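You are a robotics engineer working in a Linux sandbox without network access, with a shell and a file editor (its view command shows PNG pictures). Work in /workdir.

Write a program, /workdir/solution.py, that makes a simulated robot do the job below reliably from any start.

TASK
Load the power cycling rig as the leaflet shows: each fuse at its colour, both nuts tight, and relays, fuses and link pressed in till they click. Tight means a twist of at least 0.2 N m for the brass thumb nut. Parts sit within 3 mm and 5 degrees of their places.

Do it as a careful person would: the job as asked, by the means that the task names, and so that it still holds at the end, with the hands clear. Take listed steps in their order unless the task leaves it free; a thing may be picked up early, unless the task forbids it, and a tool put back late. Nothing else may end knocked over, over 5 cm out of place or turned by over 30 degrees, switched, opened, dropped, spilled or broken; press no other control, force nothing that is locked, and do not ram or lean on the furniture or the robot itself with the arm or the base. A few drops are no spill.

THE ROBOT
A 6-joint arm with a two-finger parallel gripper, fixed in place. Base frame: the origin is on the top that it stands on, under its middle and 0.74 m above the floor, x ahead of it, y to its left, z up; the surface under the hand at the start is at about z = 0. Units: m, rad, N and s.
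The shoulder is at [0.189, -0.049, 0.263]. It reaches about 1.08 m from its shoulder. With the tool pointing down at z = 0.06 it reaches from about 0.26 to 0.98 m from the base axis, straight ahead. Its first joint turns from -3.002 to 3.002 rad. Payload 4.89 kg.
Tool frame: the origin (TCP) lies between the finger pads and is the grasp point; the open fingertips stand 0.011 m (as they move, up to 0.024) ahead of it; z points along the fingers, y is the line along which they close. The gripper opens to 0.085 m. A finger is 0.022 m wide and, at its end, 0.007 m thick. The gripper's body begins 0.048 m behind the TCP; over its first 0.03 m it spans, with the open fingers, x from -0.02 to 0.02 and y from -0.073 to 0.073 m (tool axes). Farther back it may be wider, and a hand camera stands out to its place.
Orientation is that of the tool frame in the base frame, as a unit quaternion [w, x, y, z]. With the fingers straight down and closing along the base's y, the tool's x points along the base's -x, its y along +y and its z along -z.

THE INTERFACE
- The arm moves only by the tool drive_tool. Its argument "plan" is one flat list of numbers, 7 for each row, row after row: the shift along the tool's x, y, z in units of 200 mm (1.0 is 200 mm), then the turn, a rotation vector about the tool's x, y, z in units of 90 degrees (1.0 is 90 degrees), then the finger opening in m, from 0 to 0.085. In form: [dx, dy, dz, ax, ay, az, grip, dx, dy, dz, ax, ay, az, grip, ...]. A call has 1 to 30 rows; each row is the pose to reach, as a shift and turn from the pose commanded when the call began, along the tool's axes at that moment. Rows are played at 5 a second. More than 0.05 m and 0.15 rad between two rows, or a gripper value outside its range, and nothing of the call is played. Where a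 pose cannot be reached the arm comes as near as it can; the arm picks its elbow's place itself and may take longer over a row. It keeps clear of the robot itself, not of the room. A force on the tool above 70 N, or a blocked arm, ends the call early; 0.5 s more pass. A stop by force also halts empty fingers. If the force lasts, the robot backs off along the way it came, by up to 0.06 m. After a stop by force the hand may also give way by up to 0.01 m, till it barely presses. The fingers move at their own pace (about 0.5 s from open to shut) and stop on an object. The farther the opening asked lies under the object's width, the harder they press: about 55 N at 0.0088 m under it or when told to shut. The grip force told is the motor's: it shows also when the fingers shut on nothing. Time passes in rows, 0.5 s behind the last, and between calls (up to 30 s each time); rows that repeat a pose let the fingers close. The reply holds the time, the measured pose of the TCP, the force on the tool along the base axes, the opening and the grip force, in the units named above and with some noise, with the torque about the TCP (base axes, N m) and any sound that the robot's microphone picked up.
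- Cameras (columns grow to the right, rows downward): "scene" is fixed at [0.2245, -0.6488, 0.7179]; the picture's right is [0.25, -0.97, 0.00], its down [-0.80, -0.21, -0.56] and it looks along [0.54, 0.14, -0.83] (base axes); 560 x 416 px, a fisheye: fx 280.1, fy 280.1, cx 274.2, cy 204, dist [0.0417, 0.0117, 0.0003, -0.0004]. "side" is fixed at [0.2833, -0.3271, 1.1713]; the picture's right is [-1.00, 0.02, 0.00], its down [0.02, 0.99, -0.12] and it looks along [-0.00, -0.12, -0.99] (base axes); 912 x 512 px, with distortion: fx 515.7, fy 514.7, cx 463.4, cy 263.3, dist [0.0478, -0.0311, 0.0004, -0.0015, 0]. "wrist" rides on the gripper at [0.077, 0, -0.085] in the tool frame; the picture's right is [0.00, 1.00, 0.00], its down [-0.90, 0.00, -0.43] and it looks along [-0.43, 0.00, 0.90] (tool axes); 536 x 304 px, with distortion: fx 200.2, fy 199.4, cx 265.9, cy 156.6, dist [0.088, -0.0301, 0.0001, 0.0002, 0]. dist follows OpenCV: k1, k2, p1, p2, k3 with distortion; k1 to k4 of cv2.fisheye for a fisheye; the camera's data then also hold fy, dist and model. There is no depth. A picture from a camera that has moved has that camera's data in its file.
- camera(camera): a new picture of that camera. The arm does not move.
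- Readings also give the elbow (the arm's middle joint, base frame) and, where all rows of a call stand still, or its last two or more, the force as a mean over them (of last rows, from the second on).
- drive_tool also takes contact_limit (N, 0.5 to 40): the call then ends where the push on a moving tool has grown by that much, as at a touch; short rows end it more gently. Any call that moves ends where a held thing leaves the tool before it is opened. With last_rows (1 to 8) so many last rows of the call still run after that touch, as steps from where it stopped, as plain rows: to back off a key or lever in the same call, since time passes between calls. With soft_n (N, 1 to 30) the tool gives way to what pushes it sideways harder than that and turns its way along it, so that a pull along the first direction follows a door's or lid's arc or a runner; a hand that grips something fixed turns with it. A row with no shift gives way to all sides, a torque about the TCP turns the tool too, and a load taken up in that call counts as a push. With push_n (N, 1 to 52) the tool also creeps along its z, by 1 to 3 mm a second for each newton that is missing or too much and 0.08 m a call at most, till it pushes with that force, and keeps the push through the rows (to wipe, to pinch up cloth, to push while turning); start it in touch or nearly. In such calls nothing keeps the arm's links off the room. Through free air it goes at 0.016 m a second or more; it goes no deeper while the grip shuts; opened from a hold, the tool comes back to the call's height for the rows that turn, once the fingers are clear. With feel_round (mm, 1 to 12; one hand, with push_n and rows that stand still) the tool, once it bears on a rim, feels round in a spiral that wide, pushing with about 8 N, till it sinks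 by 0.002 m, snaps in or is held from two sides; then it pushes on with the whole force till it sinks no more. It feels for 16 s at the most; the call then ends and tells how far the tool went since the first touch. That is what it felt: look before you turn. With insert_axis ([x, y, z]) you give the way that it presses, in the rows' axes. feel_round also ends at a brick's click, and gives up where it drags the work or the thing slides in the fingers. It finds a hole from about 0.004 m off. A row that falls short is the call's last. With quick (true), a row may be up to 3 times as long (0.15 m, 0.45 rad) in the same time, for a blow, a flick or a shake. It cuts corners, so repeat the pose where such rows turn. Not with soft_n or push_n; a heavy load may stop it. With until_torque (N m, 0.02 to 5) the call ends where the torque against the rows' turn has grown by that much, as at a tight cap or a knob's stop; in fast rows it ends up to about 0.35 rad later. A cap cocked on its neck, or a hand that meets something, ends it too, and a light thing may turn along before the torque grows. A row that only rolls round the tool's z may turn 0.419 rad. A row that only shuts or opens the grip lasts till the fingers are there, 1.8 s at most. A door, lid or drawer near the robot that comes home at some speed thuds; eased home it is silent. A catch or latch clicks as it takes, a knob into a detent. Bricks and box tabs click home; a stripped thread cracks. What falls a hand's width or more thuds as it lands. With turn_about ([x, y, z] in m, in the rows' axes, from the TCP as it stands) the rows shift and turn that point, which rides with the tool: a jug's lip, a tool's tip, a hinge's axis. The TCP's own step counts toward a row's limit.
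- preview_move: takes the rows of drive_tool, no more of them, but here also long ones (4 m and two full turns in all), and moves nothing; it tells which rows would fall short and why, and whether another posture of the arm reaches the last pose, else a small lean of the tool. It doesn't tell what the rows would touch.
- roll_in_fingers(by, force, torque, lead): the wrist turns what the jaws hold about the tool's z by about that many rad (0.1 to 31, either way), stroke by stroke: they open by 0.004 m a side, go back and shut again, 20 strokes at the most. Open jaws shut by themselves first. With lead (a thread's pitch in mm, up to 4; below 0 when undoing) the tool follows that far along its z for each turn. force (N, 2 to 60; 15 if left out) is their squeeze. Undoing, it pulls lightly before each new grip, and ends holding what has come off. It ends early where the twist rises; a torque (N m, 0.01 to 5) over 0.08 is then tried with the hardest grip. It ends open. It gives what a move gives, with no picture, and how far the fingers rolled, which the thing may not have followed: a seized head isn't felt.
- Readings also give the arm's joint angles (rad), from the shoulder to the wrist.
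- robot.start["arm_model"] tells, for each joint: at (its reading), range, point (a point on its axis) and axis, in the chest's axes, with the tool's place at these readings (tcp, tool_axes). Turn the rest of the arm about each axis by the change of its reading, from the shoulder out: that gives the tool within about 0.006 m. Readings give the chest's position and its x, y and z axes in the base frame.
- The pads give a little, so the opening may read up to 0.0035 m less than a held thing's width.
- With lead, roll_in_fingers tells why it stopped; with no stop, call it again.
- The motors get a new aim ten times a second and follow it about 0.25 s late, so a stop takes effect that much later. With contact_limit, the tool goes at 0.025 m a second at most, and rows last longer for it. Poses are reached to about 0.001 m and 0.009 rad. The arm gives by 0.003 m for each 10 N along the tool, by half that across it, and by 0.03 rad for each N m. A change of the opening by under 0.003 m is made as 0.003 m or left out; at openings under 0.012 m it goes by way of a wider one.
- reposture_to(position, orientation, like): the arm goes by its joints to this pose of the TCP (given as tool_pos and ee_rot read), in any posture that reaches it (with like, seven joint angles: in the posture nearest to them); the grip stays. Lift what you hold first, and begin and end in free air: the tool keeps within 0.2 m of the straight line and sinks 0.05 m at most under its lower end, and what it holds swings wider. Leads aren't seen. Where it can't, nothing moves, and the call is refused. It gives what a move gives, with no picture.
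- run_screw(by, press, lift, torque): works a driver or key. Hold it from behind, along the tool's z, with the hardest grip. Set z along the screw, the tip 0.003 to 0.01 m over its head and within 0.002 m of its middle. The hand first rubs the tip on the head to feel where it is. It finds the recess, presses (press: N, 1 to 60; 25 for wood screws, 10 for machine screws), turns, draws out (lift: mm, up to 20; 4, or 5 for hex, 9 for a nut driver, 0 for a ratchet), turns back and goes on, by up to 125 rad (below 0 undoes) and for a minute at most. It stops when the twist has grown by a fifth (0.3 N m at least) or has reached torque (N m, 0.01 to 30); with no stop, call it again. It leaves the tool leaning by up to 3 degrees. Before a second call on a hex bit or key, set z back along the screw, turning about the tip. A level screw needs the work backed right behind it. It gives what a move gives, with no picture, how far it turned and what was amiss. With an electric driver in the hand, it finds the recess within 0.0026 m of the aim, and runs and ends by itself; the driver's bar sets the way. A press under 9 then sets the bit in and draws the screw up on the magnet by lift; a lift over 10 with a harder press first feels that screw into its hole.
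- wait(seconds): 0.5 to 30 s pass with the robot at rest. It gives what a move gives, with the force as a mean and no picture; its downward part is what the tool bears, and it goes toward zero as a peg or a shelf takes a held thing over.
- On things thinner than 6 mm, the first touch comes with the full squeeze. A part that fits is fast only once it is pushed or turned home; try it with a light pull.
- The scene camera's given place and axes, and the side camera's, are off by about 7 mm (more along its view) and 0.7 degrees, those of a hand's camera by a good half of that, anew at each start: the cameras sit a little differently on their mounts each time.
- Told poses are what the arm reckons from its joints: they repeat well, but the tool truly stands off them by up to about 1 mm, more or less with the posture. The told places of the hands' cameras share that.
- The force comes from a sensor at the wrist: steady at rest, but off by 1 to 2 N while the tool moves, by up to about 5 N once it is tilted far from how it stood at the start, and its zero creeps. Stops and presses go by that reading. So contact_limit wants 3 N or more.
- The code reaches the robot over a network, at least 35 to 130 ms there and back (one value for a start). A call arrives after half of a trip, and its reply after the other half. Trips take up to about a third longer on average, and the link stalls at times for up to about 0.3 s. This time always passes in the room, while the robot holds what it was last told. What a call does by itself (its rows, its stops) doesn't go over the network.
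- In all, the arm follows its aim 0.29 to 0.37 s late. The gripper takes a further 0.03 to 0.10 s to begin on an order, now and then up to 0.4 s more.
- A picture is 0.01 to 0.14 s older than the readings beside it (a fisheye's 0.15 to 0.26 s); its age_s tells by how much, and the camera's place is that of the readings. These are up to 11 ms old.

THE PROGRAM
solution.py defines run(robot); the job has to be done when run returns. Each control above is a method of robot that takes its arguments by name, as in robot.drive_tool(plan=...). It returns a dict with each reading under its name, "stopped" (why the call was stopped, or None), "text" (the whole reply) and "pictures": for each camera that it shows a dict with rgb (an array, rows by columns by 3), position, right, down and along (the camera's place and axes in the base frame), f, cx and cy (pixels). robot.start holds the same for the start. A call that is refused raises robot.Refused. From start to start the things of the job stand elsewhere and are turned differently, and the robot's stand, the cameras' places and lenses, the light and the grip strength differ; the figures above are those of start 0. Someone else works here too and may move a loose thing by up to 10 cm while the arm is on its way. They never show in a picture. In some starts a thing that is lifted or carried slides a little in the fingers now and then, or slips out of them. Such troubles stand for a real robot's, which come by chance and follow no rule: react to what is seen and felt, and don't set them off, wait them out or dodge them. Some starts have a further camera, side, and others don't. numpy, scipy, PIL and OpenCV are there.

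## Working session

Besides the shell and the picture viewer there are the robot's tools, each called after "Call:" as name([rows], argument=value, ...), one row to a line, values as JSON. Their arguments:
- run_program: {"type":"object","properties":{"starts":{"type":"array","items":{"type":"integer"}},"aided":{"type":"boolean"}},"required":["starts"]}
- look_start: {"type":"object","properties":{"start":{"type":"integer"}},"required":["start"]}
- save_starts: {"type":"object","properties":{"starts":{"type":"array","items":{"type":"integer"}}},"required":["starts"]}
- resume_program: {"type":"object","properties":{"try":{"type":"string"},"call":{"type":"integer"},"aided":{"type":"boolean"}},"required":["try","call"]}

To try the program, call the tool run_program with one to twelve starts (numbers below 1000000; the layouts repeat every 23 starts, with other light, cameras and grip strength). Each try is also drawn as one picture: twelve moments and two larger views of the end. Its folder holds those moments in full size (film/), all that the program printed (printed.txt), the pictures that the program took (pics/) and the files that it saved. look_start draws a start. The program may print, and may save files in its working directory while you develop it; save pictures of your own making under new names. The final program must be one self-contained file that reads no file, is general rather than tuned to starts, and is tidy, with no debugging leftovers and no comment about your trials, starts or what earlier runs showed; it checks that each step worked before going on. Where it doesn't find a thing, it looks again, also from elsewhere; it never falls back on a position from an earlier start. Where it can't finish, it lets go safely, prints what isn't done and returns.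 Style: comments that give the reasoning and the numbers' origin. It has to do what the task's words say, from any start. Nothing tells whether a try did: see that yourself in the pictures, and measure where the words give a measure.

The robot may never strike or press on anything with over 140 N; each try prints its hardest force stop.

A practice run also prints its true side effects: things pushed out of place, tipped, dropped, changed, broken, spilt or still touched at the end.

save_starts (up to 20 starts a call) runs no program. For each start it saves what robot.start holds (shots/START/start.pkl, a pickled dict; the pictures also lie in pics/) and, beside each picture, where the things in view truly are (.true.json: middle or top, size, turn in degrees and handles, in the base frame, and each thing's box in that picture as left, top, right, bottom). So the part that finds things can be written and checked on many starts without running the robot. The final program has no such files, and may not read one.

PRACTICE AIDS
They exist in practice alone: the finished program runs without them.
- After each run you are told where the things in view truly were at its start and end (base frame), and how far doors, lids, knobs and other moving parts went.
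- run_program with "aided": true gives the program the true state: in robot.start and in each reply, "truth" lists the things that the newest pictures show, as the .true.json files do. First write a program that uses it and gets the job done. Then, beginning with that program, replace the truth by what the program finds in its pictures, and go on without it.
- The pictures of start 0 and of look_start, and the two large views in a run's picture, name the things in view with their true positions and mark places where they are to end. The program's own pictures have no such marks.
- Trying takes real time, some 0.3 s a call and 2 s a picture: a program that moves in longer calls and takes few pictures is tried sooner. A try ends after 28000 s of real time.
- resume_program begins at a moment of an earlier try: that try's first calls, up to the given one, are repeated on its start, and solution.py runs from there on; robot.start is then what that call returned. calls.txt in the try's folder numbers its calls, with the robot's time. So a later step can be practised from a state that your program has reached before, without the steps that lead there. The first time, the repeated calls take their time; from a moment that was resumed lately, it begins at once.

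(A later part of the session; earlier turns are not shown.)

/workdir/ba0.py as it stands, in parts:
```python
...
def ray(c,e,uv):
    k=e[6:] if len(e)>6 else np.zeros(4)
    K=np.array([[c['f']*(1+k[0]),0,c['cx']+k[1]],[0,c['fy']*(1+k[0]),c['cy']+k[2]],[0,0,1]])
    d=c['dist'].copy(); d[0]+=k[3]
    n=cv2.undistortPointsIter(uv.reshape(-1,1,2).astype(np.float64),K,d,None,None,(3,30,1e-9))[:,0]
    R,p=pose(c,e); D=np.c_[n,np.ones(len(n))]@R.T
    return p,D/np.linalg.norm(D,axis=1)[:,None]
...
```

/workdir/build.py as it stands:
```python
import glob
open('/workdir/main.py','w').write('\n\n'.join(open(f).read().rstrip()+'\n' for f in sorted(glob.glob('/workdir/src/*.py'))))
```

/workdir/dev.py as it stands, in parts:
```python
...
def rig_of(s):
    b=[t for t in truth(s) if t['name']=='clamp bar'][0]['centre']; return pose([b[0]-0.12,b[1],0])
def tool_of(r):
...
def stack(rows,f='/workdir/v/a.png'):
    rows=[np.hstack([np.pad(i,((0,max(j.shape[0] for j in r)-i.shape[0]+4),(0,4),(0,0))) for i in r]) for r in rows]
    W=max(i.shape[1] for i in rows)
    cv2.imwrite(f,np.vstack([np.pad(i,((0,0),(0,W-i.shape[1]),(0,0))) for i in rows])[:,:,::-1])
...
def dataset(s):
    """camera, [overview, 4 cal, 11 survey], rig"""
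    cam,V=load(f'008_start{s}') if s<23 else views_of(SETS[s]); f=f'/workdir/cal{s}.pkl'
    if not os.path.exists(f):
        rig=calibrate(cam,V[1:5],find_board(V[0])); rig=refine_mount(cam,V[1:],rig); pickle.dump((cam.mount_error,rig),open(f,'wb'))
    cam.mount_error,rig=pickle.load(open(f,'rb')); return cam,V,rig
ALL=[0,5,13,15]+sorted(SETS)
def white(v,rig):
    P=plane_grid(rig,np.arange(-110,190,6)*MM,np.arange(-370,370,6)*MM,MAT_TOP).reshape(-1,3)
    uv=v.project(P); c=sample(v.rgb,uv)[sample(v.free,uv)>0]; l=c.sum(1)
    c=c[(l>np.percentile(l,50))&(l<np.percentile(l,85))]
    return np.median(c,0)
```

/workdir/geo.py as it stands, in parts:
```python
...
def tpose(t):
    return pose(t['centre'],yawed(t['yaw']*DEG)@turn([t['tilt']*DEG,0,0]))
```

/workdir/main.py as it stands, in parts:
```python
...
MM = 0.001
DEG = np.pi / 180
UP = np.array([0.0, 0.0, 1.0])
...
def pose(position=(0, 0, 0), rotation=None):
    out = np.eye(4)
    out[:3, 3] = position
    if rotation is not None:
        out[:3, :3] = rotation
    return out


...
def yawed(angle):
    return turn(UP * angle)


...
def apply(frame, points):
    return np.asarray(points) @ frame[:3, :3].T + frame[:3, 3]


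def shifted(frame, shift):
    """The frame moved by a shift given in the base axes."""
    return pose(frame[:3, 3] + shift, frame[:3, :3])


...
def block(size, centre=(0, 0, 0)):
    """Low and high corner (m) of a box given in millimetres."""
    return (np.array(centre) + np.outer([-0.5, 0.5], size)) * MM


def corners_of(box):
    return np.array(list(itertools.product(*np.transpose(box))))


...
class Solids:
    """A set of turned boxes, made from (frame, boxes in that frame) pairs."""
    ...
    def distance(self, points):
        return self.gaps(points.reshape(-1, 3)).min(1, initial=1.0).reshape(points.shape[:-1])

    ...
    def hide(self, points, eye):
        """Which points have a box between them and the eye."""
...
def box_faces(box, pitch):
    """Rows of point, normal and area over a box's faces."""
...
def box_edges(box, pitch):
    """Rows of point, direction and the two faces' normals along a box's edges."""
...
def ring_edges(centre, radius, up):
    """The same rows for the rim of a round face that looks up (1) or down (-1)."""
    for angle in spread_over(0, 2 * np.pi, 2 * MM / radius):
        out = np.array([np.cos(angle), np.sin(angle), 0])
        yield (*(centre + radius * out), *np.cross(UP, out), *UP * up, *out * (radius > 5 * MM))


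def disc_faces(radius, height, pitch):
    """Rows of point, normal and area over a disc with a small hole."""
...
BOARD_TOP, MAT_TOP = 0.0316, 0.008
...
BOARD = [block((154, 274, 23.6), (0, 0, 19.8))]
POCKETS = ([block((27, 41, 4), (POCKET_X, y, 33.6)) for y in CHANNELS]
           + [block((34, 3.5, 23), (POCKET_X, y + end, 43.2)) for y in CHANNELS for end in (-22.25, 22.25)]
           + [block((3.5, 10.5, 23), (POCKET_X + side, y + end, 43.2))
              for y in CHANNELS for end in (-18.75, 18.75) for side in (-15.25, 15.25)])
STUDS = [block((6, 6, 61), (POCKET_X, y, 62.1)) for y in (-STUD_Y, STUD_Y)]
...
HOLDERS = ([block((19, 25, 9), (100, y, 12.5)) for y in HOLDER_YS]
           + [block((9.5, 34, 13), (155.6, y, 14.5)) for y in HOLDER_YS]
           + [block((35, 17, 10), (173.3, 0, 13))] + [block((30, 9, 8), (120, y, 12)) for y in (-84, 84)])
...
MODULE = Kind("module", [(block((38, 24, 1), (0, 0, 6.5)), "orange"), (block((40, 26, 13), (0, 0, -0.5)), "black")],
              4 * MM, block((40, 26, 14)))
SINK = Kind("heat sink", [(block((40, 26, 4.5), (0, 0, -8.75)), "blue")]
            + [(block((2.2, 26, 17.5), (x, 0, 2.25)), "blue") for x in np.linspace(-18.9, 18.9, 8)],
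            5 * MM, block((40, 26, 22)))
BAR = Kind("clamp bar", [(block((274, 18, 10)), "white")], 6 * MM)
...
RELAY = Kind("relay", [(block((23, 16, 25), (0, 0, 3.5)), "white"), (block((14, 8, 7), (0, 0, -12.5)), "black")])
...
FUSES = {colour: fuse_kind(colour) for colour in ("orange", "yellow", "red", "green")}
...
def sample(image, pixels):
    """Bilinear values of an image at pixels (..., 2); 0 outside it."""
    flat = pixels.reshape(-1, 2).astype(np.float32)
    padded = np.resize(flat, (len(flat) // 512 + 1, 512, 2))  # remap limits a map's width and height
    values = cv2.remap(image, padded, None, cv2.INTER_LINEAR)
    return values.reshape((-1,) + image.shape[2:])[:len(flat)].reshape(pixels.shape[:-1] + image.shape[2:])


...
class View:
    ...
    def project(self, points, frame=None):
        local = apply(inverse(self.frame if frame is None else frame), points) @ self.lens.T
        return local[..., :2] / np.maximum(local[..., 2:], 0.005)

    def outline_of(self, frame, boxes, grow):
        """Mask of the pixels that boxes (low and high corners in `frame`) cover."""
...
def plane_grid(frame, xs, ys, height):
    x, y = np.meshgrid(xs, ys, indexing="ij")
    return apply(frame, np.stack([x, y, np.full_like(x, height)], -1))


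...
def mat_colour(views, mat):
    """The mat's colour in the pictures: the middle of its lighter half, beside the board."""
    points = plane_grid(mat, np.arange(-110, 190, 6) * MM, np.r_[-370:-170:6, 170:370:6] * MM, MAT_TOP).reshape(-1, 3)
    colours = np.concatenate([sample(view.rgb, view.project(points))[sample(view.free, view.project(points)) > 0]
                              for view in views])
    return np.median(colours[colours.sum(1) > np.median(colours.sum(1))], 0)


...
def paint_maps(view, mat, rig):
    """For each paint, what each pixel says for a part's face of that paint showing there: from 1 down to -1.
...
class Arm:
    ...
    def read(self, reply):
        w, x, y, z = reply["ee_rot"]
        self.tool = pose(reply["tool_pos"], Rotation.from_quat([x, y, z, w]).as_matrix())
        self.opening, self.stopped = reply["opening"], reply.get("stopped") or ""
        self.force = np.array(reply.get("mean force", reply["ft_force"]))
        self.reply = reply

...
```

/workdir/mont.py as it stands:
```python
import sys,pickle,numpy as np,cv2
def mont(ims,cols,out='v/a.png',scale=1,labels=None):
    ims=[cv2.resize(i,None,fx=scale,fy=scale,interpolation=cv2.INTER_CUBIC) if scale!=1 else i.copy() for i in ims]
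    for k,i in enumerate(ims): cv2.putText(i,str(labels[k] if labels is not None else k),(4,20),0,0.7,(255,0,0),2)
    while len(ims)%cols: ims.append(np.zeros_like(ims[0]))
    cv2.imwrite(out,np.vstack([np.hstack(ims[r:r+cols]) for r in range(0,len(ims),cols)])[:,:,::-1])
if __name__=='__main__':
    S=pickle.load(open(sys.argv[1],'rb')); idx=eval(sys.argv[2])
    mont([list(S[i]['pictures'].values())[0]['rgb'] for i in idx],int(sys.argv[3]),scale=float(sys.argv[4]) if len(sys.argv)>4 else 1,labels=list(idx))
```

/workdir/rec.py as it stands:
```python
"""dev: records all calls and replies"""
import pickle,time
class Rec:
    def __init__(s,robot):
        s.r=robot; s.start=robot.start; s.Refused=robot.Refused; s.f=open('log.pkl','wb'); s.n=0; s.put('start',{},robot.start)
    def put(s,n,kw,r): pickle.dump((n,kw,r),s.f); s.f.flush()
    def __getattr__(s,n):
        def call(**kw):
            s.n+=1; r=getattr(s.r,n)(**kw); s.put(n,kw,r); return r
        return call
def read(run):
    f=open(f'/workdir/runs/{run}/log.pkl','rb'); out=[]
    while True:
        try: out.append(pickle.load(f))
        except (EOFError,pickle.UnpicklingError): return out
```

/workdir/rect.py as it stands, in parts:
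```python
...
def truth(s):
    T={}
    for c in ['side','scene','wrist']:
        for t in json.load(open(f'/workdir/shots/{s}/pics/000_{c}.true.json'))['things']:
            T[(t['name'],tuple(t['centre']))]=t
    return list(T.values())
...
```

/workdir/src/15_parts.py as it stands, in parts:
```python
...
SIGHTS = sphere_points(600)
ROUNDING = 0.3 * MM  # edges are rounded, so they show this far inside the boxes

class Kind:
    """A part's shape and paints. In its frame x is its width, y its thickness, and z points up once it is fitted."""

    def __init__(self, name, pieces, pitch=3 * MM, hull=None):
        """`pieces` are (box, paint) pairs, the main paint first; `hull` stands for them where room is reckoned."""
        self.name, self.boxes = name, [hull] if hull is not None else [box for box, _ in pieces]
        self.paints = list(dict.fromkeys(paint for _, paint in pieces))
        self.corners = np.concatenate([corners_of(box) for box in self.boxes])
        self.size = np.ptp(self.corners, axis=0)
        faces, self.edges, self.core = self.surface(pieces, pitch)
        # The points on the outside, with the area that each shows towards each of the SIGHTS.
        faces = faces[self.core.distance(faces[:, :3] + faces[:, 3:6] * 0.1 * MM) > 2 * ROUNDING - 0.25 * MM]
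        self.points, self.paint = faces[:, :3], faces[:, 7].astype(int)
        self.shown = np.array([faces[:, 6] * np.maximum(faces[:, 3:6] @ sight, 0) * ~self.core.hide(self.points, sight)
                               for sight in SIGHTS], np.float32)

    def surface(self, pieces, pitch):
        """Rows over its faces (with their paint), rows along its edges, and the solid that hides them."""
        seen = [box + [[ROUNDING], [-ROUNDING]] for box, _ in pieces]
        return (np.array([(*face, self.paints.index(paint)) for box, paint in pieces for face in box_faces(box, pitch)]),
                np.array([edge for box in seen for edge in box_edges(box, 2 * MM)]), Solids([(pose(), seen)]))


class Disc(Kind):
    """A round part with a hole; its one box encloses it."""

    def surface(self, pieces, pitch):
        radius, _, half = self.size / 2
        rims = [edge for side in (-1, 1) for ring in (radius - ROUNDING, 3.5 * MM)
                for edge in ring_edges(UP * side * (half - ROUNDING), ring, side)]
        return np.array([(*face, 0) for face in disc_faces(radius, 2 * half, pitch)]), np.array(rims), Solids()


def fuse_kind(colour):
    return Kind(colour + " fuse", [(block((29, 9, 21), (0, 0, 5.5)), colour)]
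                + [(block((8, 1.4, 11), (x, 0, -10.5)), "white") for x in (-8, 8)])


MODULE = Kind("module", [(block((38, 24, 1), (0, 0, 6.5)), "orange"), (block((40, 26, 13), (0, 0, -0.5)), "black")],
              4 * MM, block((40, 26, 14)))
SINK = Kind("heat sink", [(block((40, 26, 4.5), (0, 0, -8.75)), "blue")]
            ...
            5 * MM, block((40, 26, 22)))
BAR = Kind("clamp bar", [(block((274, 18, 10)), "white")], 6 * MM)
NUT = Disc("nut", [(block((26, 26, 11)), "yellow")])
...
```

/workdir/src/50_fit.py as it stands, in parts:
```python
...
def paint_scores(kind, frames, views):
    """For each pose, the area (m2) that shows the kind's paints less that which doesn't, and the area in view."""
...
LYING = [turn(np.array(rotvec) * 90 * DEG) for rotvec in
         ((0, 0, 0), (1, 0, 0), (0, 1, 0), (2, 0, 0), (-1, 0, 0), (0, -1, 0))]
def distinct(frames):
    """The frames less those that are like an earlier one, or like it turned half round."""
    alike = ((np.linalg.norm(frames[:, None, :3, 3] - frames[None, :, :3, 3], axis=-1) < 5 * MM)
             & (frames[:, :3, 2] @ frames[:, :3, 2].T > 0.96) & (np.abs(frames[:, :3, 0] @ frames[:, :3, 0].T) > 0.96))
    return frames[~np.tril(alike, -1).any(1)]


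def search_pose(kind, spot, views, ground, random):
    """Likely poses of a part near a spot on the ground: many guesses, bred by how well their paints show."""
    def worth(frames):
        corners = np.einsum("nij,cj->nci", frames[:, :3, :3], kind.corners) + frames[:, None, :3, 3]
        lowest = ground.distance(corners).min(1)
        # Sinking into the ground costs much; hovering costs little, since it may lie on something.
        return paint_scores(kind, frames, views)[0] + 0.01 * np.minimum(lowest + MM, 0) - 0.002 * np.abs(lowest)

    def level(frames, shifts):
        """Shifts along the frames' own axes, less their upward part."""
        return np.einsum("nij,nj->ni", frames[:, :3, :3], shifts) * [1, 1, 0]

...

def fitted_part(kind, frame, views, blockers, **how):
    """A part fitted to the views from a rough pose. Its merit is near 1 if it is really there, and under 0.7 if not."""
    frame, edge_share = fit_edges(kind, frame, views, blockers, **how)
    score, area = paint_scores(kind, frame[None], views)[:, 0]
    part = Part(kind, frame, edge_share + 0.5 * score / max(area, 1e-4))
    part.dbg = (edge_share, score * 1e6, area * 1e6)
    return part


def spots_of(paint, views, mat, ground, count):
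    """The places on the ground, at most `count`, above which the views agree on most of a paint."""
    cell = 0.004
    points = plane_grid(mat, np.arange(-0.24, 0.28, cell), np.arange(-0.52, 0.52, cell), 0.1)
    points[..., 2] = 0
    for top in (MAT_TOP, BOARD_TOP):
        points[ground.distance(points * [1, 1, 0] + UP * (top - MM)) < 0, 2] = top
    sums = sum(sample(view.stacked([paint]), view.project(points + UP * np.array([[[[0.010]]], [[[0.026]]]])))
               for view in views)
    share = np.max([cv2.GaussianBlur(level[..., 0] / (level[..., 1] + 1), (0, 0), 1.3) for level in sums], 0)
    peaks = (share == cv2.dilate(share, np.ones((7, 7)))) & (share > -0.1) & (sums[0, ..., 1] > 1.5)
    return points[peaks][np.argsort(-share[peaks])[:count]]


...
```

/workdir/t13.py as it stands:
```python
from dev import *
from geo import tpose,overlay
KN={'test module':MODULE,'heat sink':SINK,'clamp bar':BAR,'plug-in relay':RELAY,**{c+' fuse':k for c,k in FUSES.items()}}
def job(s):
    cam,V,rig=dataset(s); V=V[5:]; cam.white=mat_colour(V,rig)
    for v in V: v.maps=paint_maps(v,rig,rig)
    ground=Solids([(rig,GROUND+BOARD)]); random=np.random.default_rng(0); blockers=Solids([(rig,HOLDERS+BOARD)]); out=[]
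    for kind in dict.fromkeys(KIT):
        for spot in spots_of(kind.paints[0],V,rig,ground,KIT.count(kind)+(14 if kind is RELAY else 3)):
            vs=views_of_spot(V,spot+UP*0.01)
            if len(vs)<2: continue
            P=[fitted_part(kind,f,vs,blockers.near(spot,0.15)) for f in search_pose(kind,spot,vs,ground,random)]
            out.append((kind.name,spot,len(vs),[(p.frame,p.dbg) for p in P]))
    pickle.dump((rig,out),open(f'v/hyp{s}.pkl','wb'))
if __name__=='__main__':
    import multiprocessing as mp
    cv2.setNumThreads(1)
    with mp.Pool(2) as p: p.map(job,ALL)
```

```bash
cd /workdir; cat > t14.py <<'E'
from dev import *
rows=[]
for s,k in ((35,14),(35,5),(13,14),(13,5),(28,14),(28,5)):
    cam,V,rig=dataset(s); cam.white=mat_colour(V[5:],rig); v=V[k]; M=paint_maps(v,rig,rig)
    c=tuple(map(float,v.project(apply(rig,[0.08,0.22,0.01])))); row=[]
    n=cv2.GaussianBlur(v.rgb,(0,0),0.7)/cam.white
    for im in (np.clip(v.rgb/cam.white*200,0,255),np.dstack([np.clip(128+np.log((n[...,2]+.02)/(n[...,0]+.02))*600,0,255)]*3),np.dstack([M['white']*127+128]*3)):
        row.append(cv2.resize(cv2.getRectSubPix(im.astype(np.uint8),(260,120),c),None,fx=2,fy=2,interpolation=cv2.INTER_CUBIC))
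    rows.append(row)
stack(rows)
for s in ALL:
    cam,V,rig=dataset(s); w=mat_colour(V[5:],rig); o=[]
    for P in (plane_grid(rig,np.arange(-160,250,20)*MM,np.r_[-440,-420,420,440]*MM,0).reshape(-1,3),apply(rig,[[100+dx_,y+dy,17] for y in range(178,347,56) for dx_ in(-7.5,7.5) for dy in (-8,0,8)]*np.array(MM)),apply(rig,[[119.3,y,26] for y in range(-100,100,10)]*np.array(MM))):
        c=np.concatenate([sample(v.rgb,v.project(P))[sample(v.free,v.project(P))>0] for v in V[5:]])
        o.append(np.median(cv2.cvtColor((c/w).astype(np.float32)[None],cv2.COLOR_RGB2HSV)[0],0).round(3))
    print(s,w.round(),*o)
E
python3 t14.py
```

```text
0 [219. 220. 195.] [205.368   0.409   1.047] [218.254   0.226   0.676] [225.439   0.164   1.155]
5 [220. 223. 204.] [205.29    0.394   1.049] [220.137   0.184   0.717] [227.774   0.137   1.2  ]
13 [229. 224. 197.] [204.23    0.373   1.047] [220.735   0.172   0.704] [226.132   0.14    1.142]
15 [215. 215. 198.] [204.09    0.397   1.026] [218.167   0.209   0.734] [224.3     0.153   1.112]
23 [215. 216. 204.] [201.741   0.368   1.033] [217.773   0.216   0.722] [223.227   0.121   1.08 ]
24 [207. 207. 183.] [204.233   0.388   1.03 ] [218.242   0.195   0.679] [227.066   0.138   1.163]
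25 [247. 244. 222.] [201.798   0.366   1.037] [217.163   0.167   0.758] [226.282   0.108   1.101]
26 [232. 227. 202.] [205.16    0.401   1.071] [219.527   0.213   0.703] [226.48    0.149   1.19 ]
27 [231. 234. 216.] [203.043   0.39    1.043] [216.553   0.204   0.735] [229.856   0.113   1.17 ]
28 [229. 229. 213.] [202.886   0.382   1.054] [216.882   0.189   0.709] [225.313   0.119   1.148]
29 [195. 193. 173.] [204.597   0.418   1.084] [217.701   0.229   0.672] [224.944   0.146   1.131]
30 [220. 227. 211.] [202.702   0.388   1.044] [215.439   0.202   0.719] [227.341   0.116   1.162]
31 [233. 234. 215.] [202.74    0.388   1.019] [216.348   0.189   0.734] [225.206   0.122   1.11 ]
32 [221. 225. 205.] [202.294   0.395   1.044] [215.291   0.228   0.696] [224.569   0.122   1.138]
33 [206. 206. 195.] [204.135   0.411   1.017] [218.516   0.209   0.718] [224.35    0.128   1.167]
34 [219. 216. 200.] [203.221   0.37    1.038] [219.031   0.191   0.778] [226.026   0.116   1.14 ]
35 [254. 254. 252.] [185.321   0.294   1.004] [204.717   0.133   0.728] [230.811   0.01    1.006]
37 [201. 199. 176.] [203.943   0.394   1.05 ] [215.46    0.098   0.648] [224.5     0.149   1.115]
```

View /workdir/v/a.png

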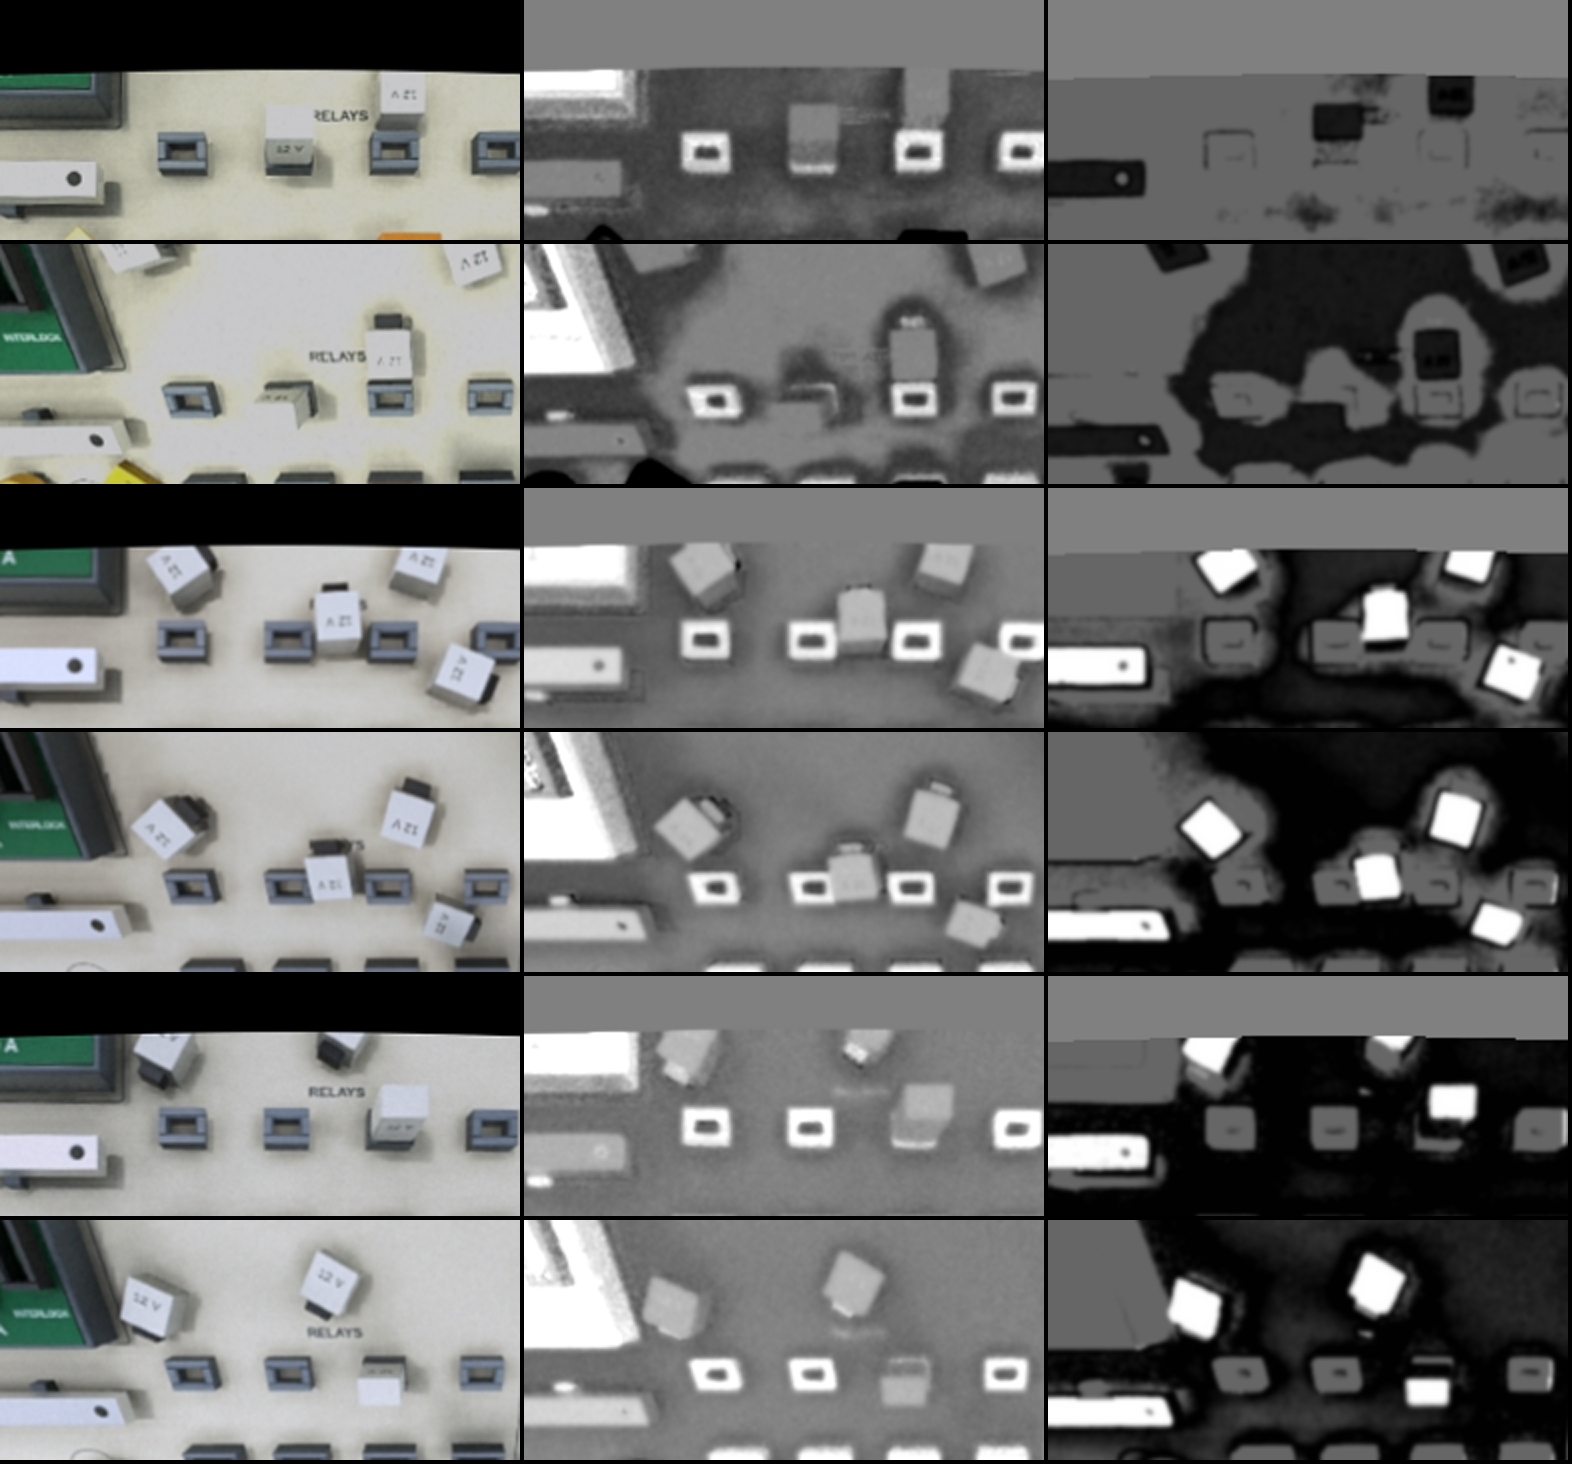

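```bash
cd /workdir; cat > t14.py <<'E'
from dev import *
from geo import tpose
KN={'test module':MODULE,'heat sink':SINK,'clamp bar':BAR,'plug-in relay':RELAY,**{c+' fuse':k for c,k in FUSES.items()}}
bins=np.array([0.3,0.45,0.6,0.72,0.84,0.95,1.05,1.4])
for s in ALL:
    cam,V,rig=dataset(s); V=V[5:]; M=[];R=[]; T=truth(s%23); dx=rig[:3,3]-rig_of(s%23)[:3,3]-[0.0007,0,0]; clip=[]
    for v in V:
        rgb=cv2.GaussianBlur(v.rgb,(0,0),0.7)
        m=v.outline_of(rig,[block((300,740,0.1),(36,0,8))],1)*v.free*(1-v.outline_of(rig,HOLDERS+BOARD+STUDS,5))
        for t in T:
            F=shifted(tpose(t),dx); m=m*(1-v.outline_of(F,KN[t['name']].boxes,5))
            if t['name']=='plug-in relay' and t['tilt'] in(0,90) and sample(v.free,v.project(F[:3,3][None]))[0]:
                k=cv2.erode(v.outline_of(F,RELAY.boxes[:1],1),np.ones((3,3)))*v.free*(1-v.outline_of(F,RELAY.boxes[1:],3)); R.append(rgb[k>0])
        M.append(rgb[m>0]); clip.append((rgb[m>0].max(1)>250).mean())
    M=np.vstack(M);R=np.vstack(R); ok=M[M.max(1)<250]; w=np.median(ok[ok[:,1]>np.median(ok[:,1])],0); o=''
    for X in (M,R):
        X=X[X.max(1)<250]/w; t=np.log(X[:,2]/X[:,0])*100
        o+=' |'+' '.join('%3.0f'%np.median(t[(X[:,1]>a)&(X[:,1]<b)]) if ((X[:,1]>a)&(X[:,1]<b)).sum()>30 else '  -' for a,b in zip(bins,bins[1:]))
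        if X.shape[0]>1e5: o+=' sd %.1f'%(np.subtract(*np.percentile(t,[84,16]))/2)
    print('%2d'%s,w.round(),o,'clip %.2f %.2f'%(np.mean(clip),max(clip)))
E
python3 t14.py
```

```text
 0 [219. 220. 194.]  | -1  -2  -1  -2  -2  -0   1 sd 1.9 | -1   1   3  12  12  11  12 clip 0.01 0.07
 5 [219. 222. 203.]  | -5  -5  -4  -3  -2   0   1 sd 2.3 |  1   0   2   6  10  11  11 clip 0.04 0.39
13 [229. 223. 197.]  | -7  -7  -4  -4  -4  -0   2 sd 3.4 |  0  -3  -1   8  10  10  10 clip 0.00 0.01
15 [214. 214. 197.]  | -2  -3  -2  -3  -3  -0   1 sd 2.5 | -1   1   6  11  11  10  10 clip 0.00 0.01
23 [214. 215. 204.]  |  2   1   2  -1  -1   0   0 sd 1.3 |  3   3   9  11   9   7   7 clip 0.01 0.07
24 [206. 207. 182.]  | -5  -6  -5  -4  -2   0   1 sd 2.7 | -1  -0   3  10  10  10  10 clip 0.00 0.00
25 [241. 238. 215.]  | -3  -4  -3  -2  -2  -0   5 sd 1.9 | -4  -3   1   3   8   9   9 clip 0.21 0.61
26 [231. 226. 199.]  | -4  -4  -4  -2  -2  -0   2 sd 2.0 | -0   0   1   9  12  11  12 clip 0.03 0.12
27 [230. 233. 215.]  | -2  -4  -3  -3  -2   0   0 sd 2.1 |  2   1   1   5  10   9   9 clip 0.04 0.10
28 [230. 230. 214.]  | -3  -4  -2  -2  -2   0   1 sd 1.7 |  2   2   5   7   8   9   9 clip 0.01 0.04
29 [194. 193. 172.]  | -0  -2  -1  -1  -1   0   1 sd 1.5 |  6   5   6  12  12  11  11 clip 0.00 0.00
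30 [220. 226. 209.]  | -2  -3  -2  -2  -2   0   1 sd 1.6 |  2  -0   3   6  10   9   9 clip 0.01 0.11
31 [229. 230. 210.]  | -1  -2  -2  -2  -1   0   0 sd 1.4 |  2   0   2   5   9   9   9 clip 0.10 0.29
32 [222. 225. 206.]  |  2  -0  -0  -1  -1  -0   0 sd 1.0 | 13   7   5  11   9   8   8 clip 0.04 0.16
33 [206. 206. 195.]  |  2  -0  -0  -1  -1  -0   0 sd 0.9 |  1   2   5   6  10  10   9 clip 0.00 0.00
34 [220. 217. 200.]  | -5  -5  -4  -4  -2   0   0 sd 2.4 | -1  -0   2   4   9   9   9 clip 0.01 0.05
35 [236. 236. 213.]  |  3   0  -1   1  -0  -1   0 sd 2.6 | -0   8   5   5  10  11  10 clip 0.58 0.77
37 [201. 198. 174.]  | -5  -4  -3  -4  -2   0   1 sd 2.5 |  7   3   2  10  10  11  11 clip 0.00 0.00
```

```bash
cd /workdir; cat > src/45_paint.py <<'E'
# ---------------------------------------------------------------- telling paints apart

# Hue (middle and half width, degrees), then ranges of saturation and brightness, with the mat taken as white.
# Measured on the parts. Copper is "orange" and brass "yellow"; against the cream mat, white looks faintly blue.
PAINTS = {"orange": (22, 12, 0.20, 2, 0.3, 9), "yellow": (49, 13, 0.25, 2, 0.3, 9), "red": (357, 12, 0.22, 2, 0.2, 9),
          "green": (137, 22, 0.25, 2, 0.2, 9), "purple": (272, 20, 0.22, 2, 0.2, 9), "blue": (220, 10, 0.48, 2, 0.15, 9),
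          "white": (215, 50, 0.05, 0.21, 0.4, 9), "black": (0, 999, -1, 0.45, -1, 0.37),
          "mat": (0, 999, -1, 0.06, 0.62, 1.07), "table": (203, 8, 0.28, 0.50, 0.45, 9)}
CLIPPED = 250  # a channel over this has lost its hue


def mat_colour(views, mat):
    """The mat's colour in the pictures: the middle of its lighter half, beside the board."""
    points = plane_grid(mat, np.arange(-110, 190, 6) * MM, np.r_[-370:-170:6, 170:370:6] * MM, MAT_TOP).reshape(-1, 3)
    colours = np.concatenate([sample(view.rgb, view.project(points))[sample(view.free, view.project(points)) > 0]
                              for view in views])
    colours = colours[colours.max(1) < CLIPPED]
    return np.median(colours[colours.sum(1) > np.median(colours.sum(1))], 0)


def within(values, low, high, soft):
    return np.clip(np.minimum(values - low, high - values) / soft + 0.5, 0, 1)


def paint_shares(rgb, white):
    """For each paint, how surely (0 to 1) each pixel has it."""
    relative = (rgb / white).astype(np.float32)
    relative[..., 2] *= 1 + 0.035 * within(relative[..., 1], -1, 0.9, 0.2)  # the mat's shade is that much warmer
    hue, saturation, brightness = np.moveaxis(cv2.cvtColor(relative, cv2.COLOR_RGB2HSV), -1, 0)
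    shares = {name: within((hue - middle + 180) % 360 - 180, -half, half, 6)
              * within(saturation, pale, deep, 0.03 + 0.3 * max(pale, 0)) * within(brightness, dark, light, 0.15)
              for name, (middle, half, pale, deep, dark, light) in PAINTS.items()}
    # An overexposed spot may be the mat as well as something white.
    burnt = within(rgb[..., 0], CLIPPED, 999, 6) * (saturation < 0.2)
    shares["mat"] *= (1 - burnt) * within(relative[..., 2] - relative[..., 0], -1, 0.025 * brightness, 0.03)
    shares["white"] += burnt * (0.4 - shares["white"])
    return shares


def paint_maps(view, mat, rig):
    """For each paint, what each pixel says for a part's face of that paint showing there: from 1 down to -1.

    Bare mat or table speaks against it. Glare hardly does, nor anything else, which may stand in front."""
    shares = paint_shares(cv2.GaussianBlur(view.rgb, (0, 0), 0.7), view.camera.white)
    holders, board = view.outline_of(mat, HOLDERS, 3), view.outline_of(rig, BOARD + POCKETS + STUDS, 3)
    dull = view.rgb[..., 0] < 0.85 * view.camera.white[0]
    # The holders and the rig have paints of their own that would pass for a part's.
    shares["white"] *= 1 - np.maximum(holders * dull, board)
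    shares["black"] *= 1 - np.maximum(holders, board)
    shares["mat"] *= 1 - holders
    for paint in ("green", "yellow"):
        shares[paint] *= 1 - board
    bare = np.maximum(shares["mat"], shares["table"])
    return {paint: cv2.GaussianBlur(1.2 * shares[paint] - 0.2 - 0.8 * bare, (0, 0), 1.0) * view.free for paint in PAINTS}
E
python3 - <<'E'
p='/workdir/src/15_parts.py'; s=open(p).read()
a=s.index('class Kind'); b=s.index('def fuse_kind')
s=s[:a]+'''class Kind:
    """A part's shape and paints. In its frame x is its width, y its thickness, and z points up once it is fitted."""

    def __init__(self, name, pieces, pitch=3 * MM, details=None):
        """`pieces` are (box, paint) pairs, the main paint first; `details` are finer boxes for its edges."""
        self.name, self.boxes = name, [box for box, _ in pieces]
        self.paints = list(dict.fromkeys(paint for _, paint in pieces))
        self.corners = np.concatenate([corners_of(box) for box in self.boxes])
        self.size = np.ptp(self.corners, axis=0)
        self.edges, self.core = self.outline(details or self.boxes)
        # The points on the outside, with the area that each shows towards each of the SIGHTS.
        faces, solid = self.faces(pieces, pitch)
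        faces = faces[solid.distance(faces[:, :3] + faces[:, 3:6] * 0.1 * MM) > 0]
        self.points, self.paint = faces[:, :3], faces[:, 7].astype(int)
        self.shown = np.array([faces[:, 6] * np.maximum(faces[:, 3:6] @ sight, 0) * ~solid.hide(self.points, sight)
                               for sight in SIGHTS], np.float32)

    def outline(self, boxes):
        """Rows along its edges, and the solid that hides some of them."""
        seen = [box + [[ROUNDING], [-ROUNDING]] for box in boxes]
        return np.array([edge for box in seen for edge in box_edges(box, 2 * MM)]), Solids([(pose(), seen)])

    def faces(self, pieces, pitch):
        """Rows over its faces, each with its paint, and the solid that hides some of them."""
        rows = [(*face, self.paints.index(paint)) for box, paint in pieces for face in box_faces(box, pitch)]
        return np.array(rows), Solids([(pose(), self.boxes)])


class Disc(Kind):
    """A round part with a hole; its one box encloses it."""

    def outline(self, boxes):
        radius, _, half = self.size / 2 - ROUNDING
        return np.array([edge for side in (-1, 1) for ring in (radius, 3.5 * MM)
                         for edge in ring_edges(UP * side * half, ring, side)]), Solids()

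    def faces(self, pieces, pitch):
        return np.array([(*face, 0) for face in disc_faces(self.size[0] / 2, self.size[2], pitch)]), Solids()


'''+s[b:]
a=s.index('MODULE = Kind'); b=s.index('BAR = Kind')
s=s[:a]+'''MODULE = Kind("module", [(block((38, 24, 1), (0, 0, 6.5)), "orange"), (block((40, 26, 13), (0, 0, -0.5)), "black")], 4 * MM)
SINK = Kind("heat sink", [(block((40, 26, 22)), "blue")], 4 * MM, [block((40, 26, 4.5), (0, 0, -8.75))]
            + [block((2.2, 26, 17.5), (x, 0, 2.25)) for x in np.linspace(-18.9, 18.9, 8)])
'''+s[b:]
open(p,'w').write(s)
p='/workdir/src/50_fit.py'; s=open(p).read()
a=s.index('def search_pose'); b=s.index('def fitted_part')
s=s[:a]+'''def breed(kind, chains, worth, sizes, tilt, random):
    """Improves poses by keeping the best of random steps that shrink; level ones, or with `tilt` any."""
    brood, stride = 12, np.maximum(kind.size / 8, 3 * MM)
    for size in sizes:
        young = np.repeat(chains, brood, 0)
        scale = size * (np.arange(len(young))[:, None] % brood > 0)  # each brood keeps its parent
        young[:, :3, 3] += np.einsum("nij,nj->ni", young[:, :3, :3], random.normal(0, scale * stride)) * [1, 1, tilt]
        turns = random.normal(0, scale * np.array([tilt, tilt, 1]) * 9 * MM / kind.size.max())
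        young[:, :3, :3] = Rotation.from_rotvec(turns).as_matrix() @ young[:, :3, :3]
        values = worth(young).reshape(len(chains), brood)
        best = young.reshape(-1, brood, 4, 4)[np.arange(len(chains)), values.argmax(1)]
        chains = distinct(best[np.argsort(-values.max(1))])[:max(6, len(chains) - 1)]
    return chains


def search_pose(kind, spot, views, ground, random):
    """Likely poses of a part near a spot on the ground: some that lie flat, as most do, and some that needn't."""
    def worth(frames):
        corners = np.einsum("nij,cj->nci", frames[:, :3, :3], kind.corners) + frames[:, None, :3, 3]
        lowest = ground.distance(corners).min(1)
        # Sinking into the ground costs more than hovering, since it may lie on something.
        return paint_scores(kind, frames, views)[0] + 0.01 * np.minimum(lowest + MM, 0) - 0.002 * np.abs(lowest)

    chains = []
    for lying in LYING:
        frames = np.array([pose(spot - UP * (kind.corners @ lying.T)[:, 2].min(), yawed(yaw) @ lying)
                           for yaw in np.arange(0, 360, 2.25) * DEG])
        offsets = random.normal(0, np.maximum(kind.size / 6, 4 * MM), (len(frames), 3))
        frames[:, :3, 3] += np.einsum("nij,nj->ni", frames[:, :3, :3], offsets) * [1, 1, 0]
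        chains += [quarter[worth(quarter).argmax()] for quarter in np.split(frames, 4)]
    flat = breed(kind, np.array(chains), worth, np.geomspace(1, 0.2, 12), False, random)
    return [*flat[:5], *breed(kind, flat, worth, np.geomspace(1, 0.1, 40), True, random)[:5]]


'''+s[b:]
s=s.replace('''    share = np.max([cv2.GaussianBlur(level[..., 0] / (level[..., 1] + 1), (0, 0), 1.3) for level in sums], 0)
    peaks = (share == cv2.dilate(share, np.ones((7, 7)))) & (share > -0.1) & (sums[0, ..., 1] > 1.5)
''','''    share = np.maximum(sums[..., 0] / (sums[..., 1] + 1), 0).max(0)
    share = cv2.GaussianBlur(share, (0, 0), 1.3) - 0.7 * cv2.GaussianBlur(share, (0, 0), 6)  # wide glare is no part
    peaks = (share == cv2.dilate(share, np.ones((7, 7)))) & (share > 0.03) & (sums[0, ..., 1] > 1.5)
''')
open(p,'w').write(s)
E
python3 build.py; export OMP_NUM_THREADS=1 OPENBLAS_NUM_THREADS=1; time python3 t13.py; python3 t15.py | sed 's/np.float64//g'
```

```text
13 heat sink nv 3 d 3.1 a 7 tilt 0 [  20. -373.   19.] m0.92 e0.49 s1174 d3 a7 | m0.82 e0.43 s1128 d8 a2 | m0.77 e0.43 s1166 d1 a90
13 clamp bar nv 6 d 3.6 a 89 tilt 0 [119.   0.  21.] m0.91 e0.50 s2209 d4 a89 | m-0.17 e0.17 s445 d134 a90 | m-0.19 e0.16 s434 d134 a89
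28 module nv 2 d 2.6 a 1 tilt 17 [ 204. -378.   13.] m0.95 e0.61 s687 d3 a1 | m0.72 e0.42 s668 d9 a6 | m0.49 e0.30 s529 d4 a2
3 288
[((0.56), 'module', 34, 2), ((0.62), 'relay', 35, 6), ((0.72), 'clamp bar', 35, 6), ((0.72), 'relay', 25, 6), ((0.76), 'heat sink', 27, 4), ((0.76), 'relay', 5, 2), ((0.79), 'heat sink', 34, 4), ((0.79), 'link', 30, 6), ((0.79), 'module', 23, 3), ((0.79), 'relay', 5, 5), ((0.79), 'relay', 34, 4), ((0.8), 'relay', 35, 5), ((0.81), 'heat sink', 34, 3), ((0.81), 'link', 25, 6)]
[((0.54), 'heat sink', 29), ((0.53), 'heat sink', 0), ((0.51), 'heat sink', 15), ((0.5), 'heat sink', 37), ((0.49), 'heat sink', 33), ((0.49), 'heat sink', 26), ((0.49), 'heat sink', 24), ((0.48), 'heat sink', 5)]
real	3m55.275s
user	7m34.901s
sys	0m3.647s
```

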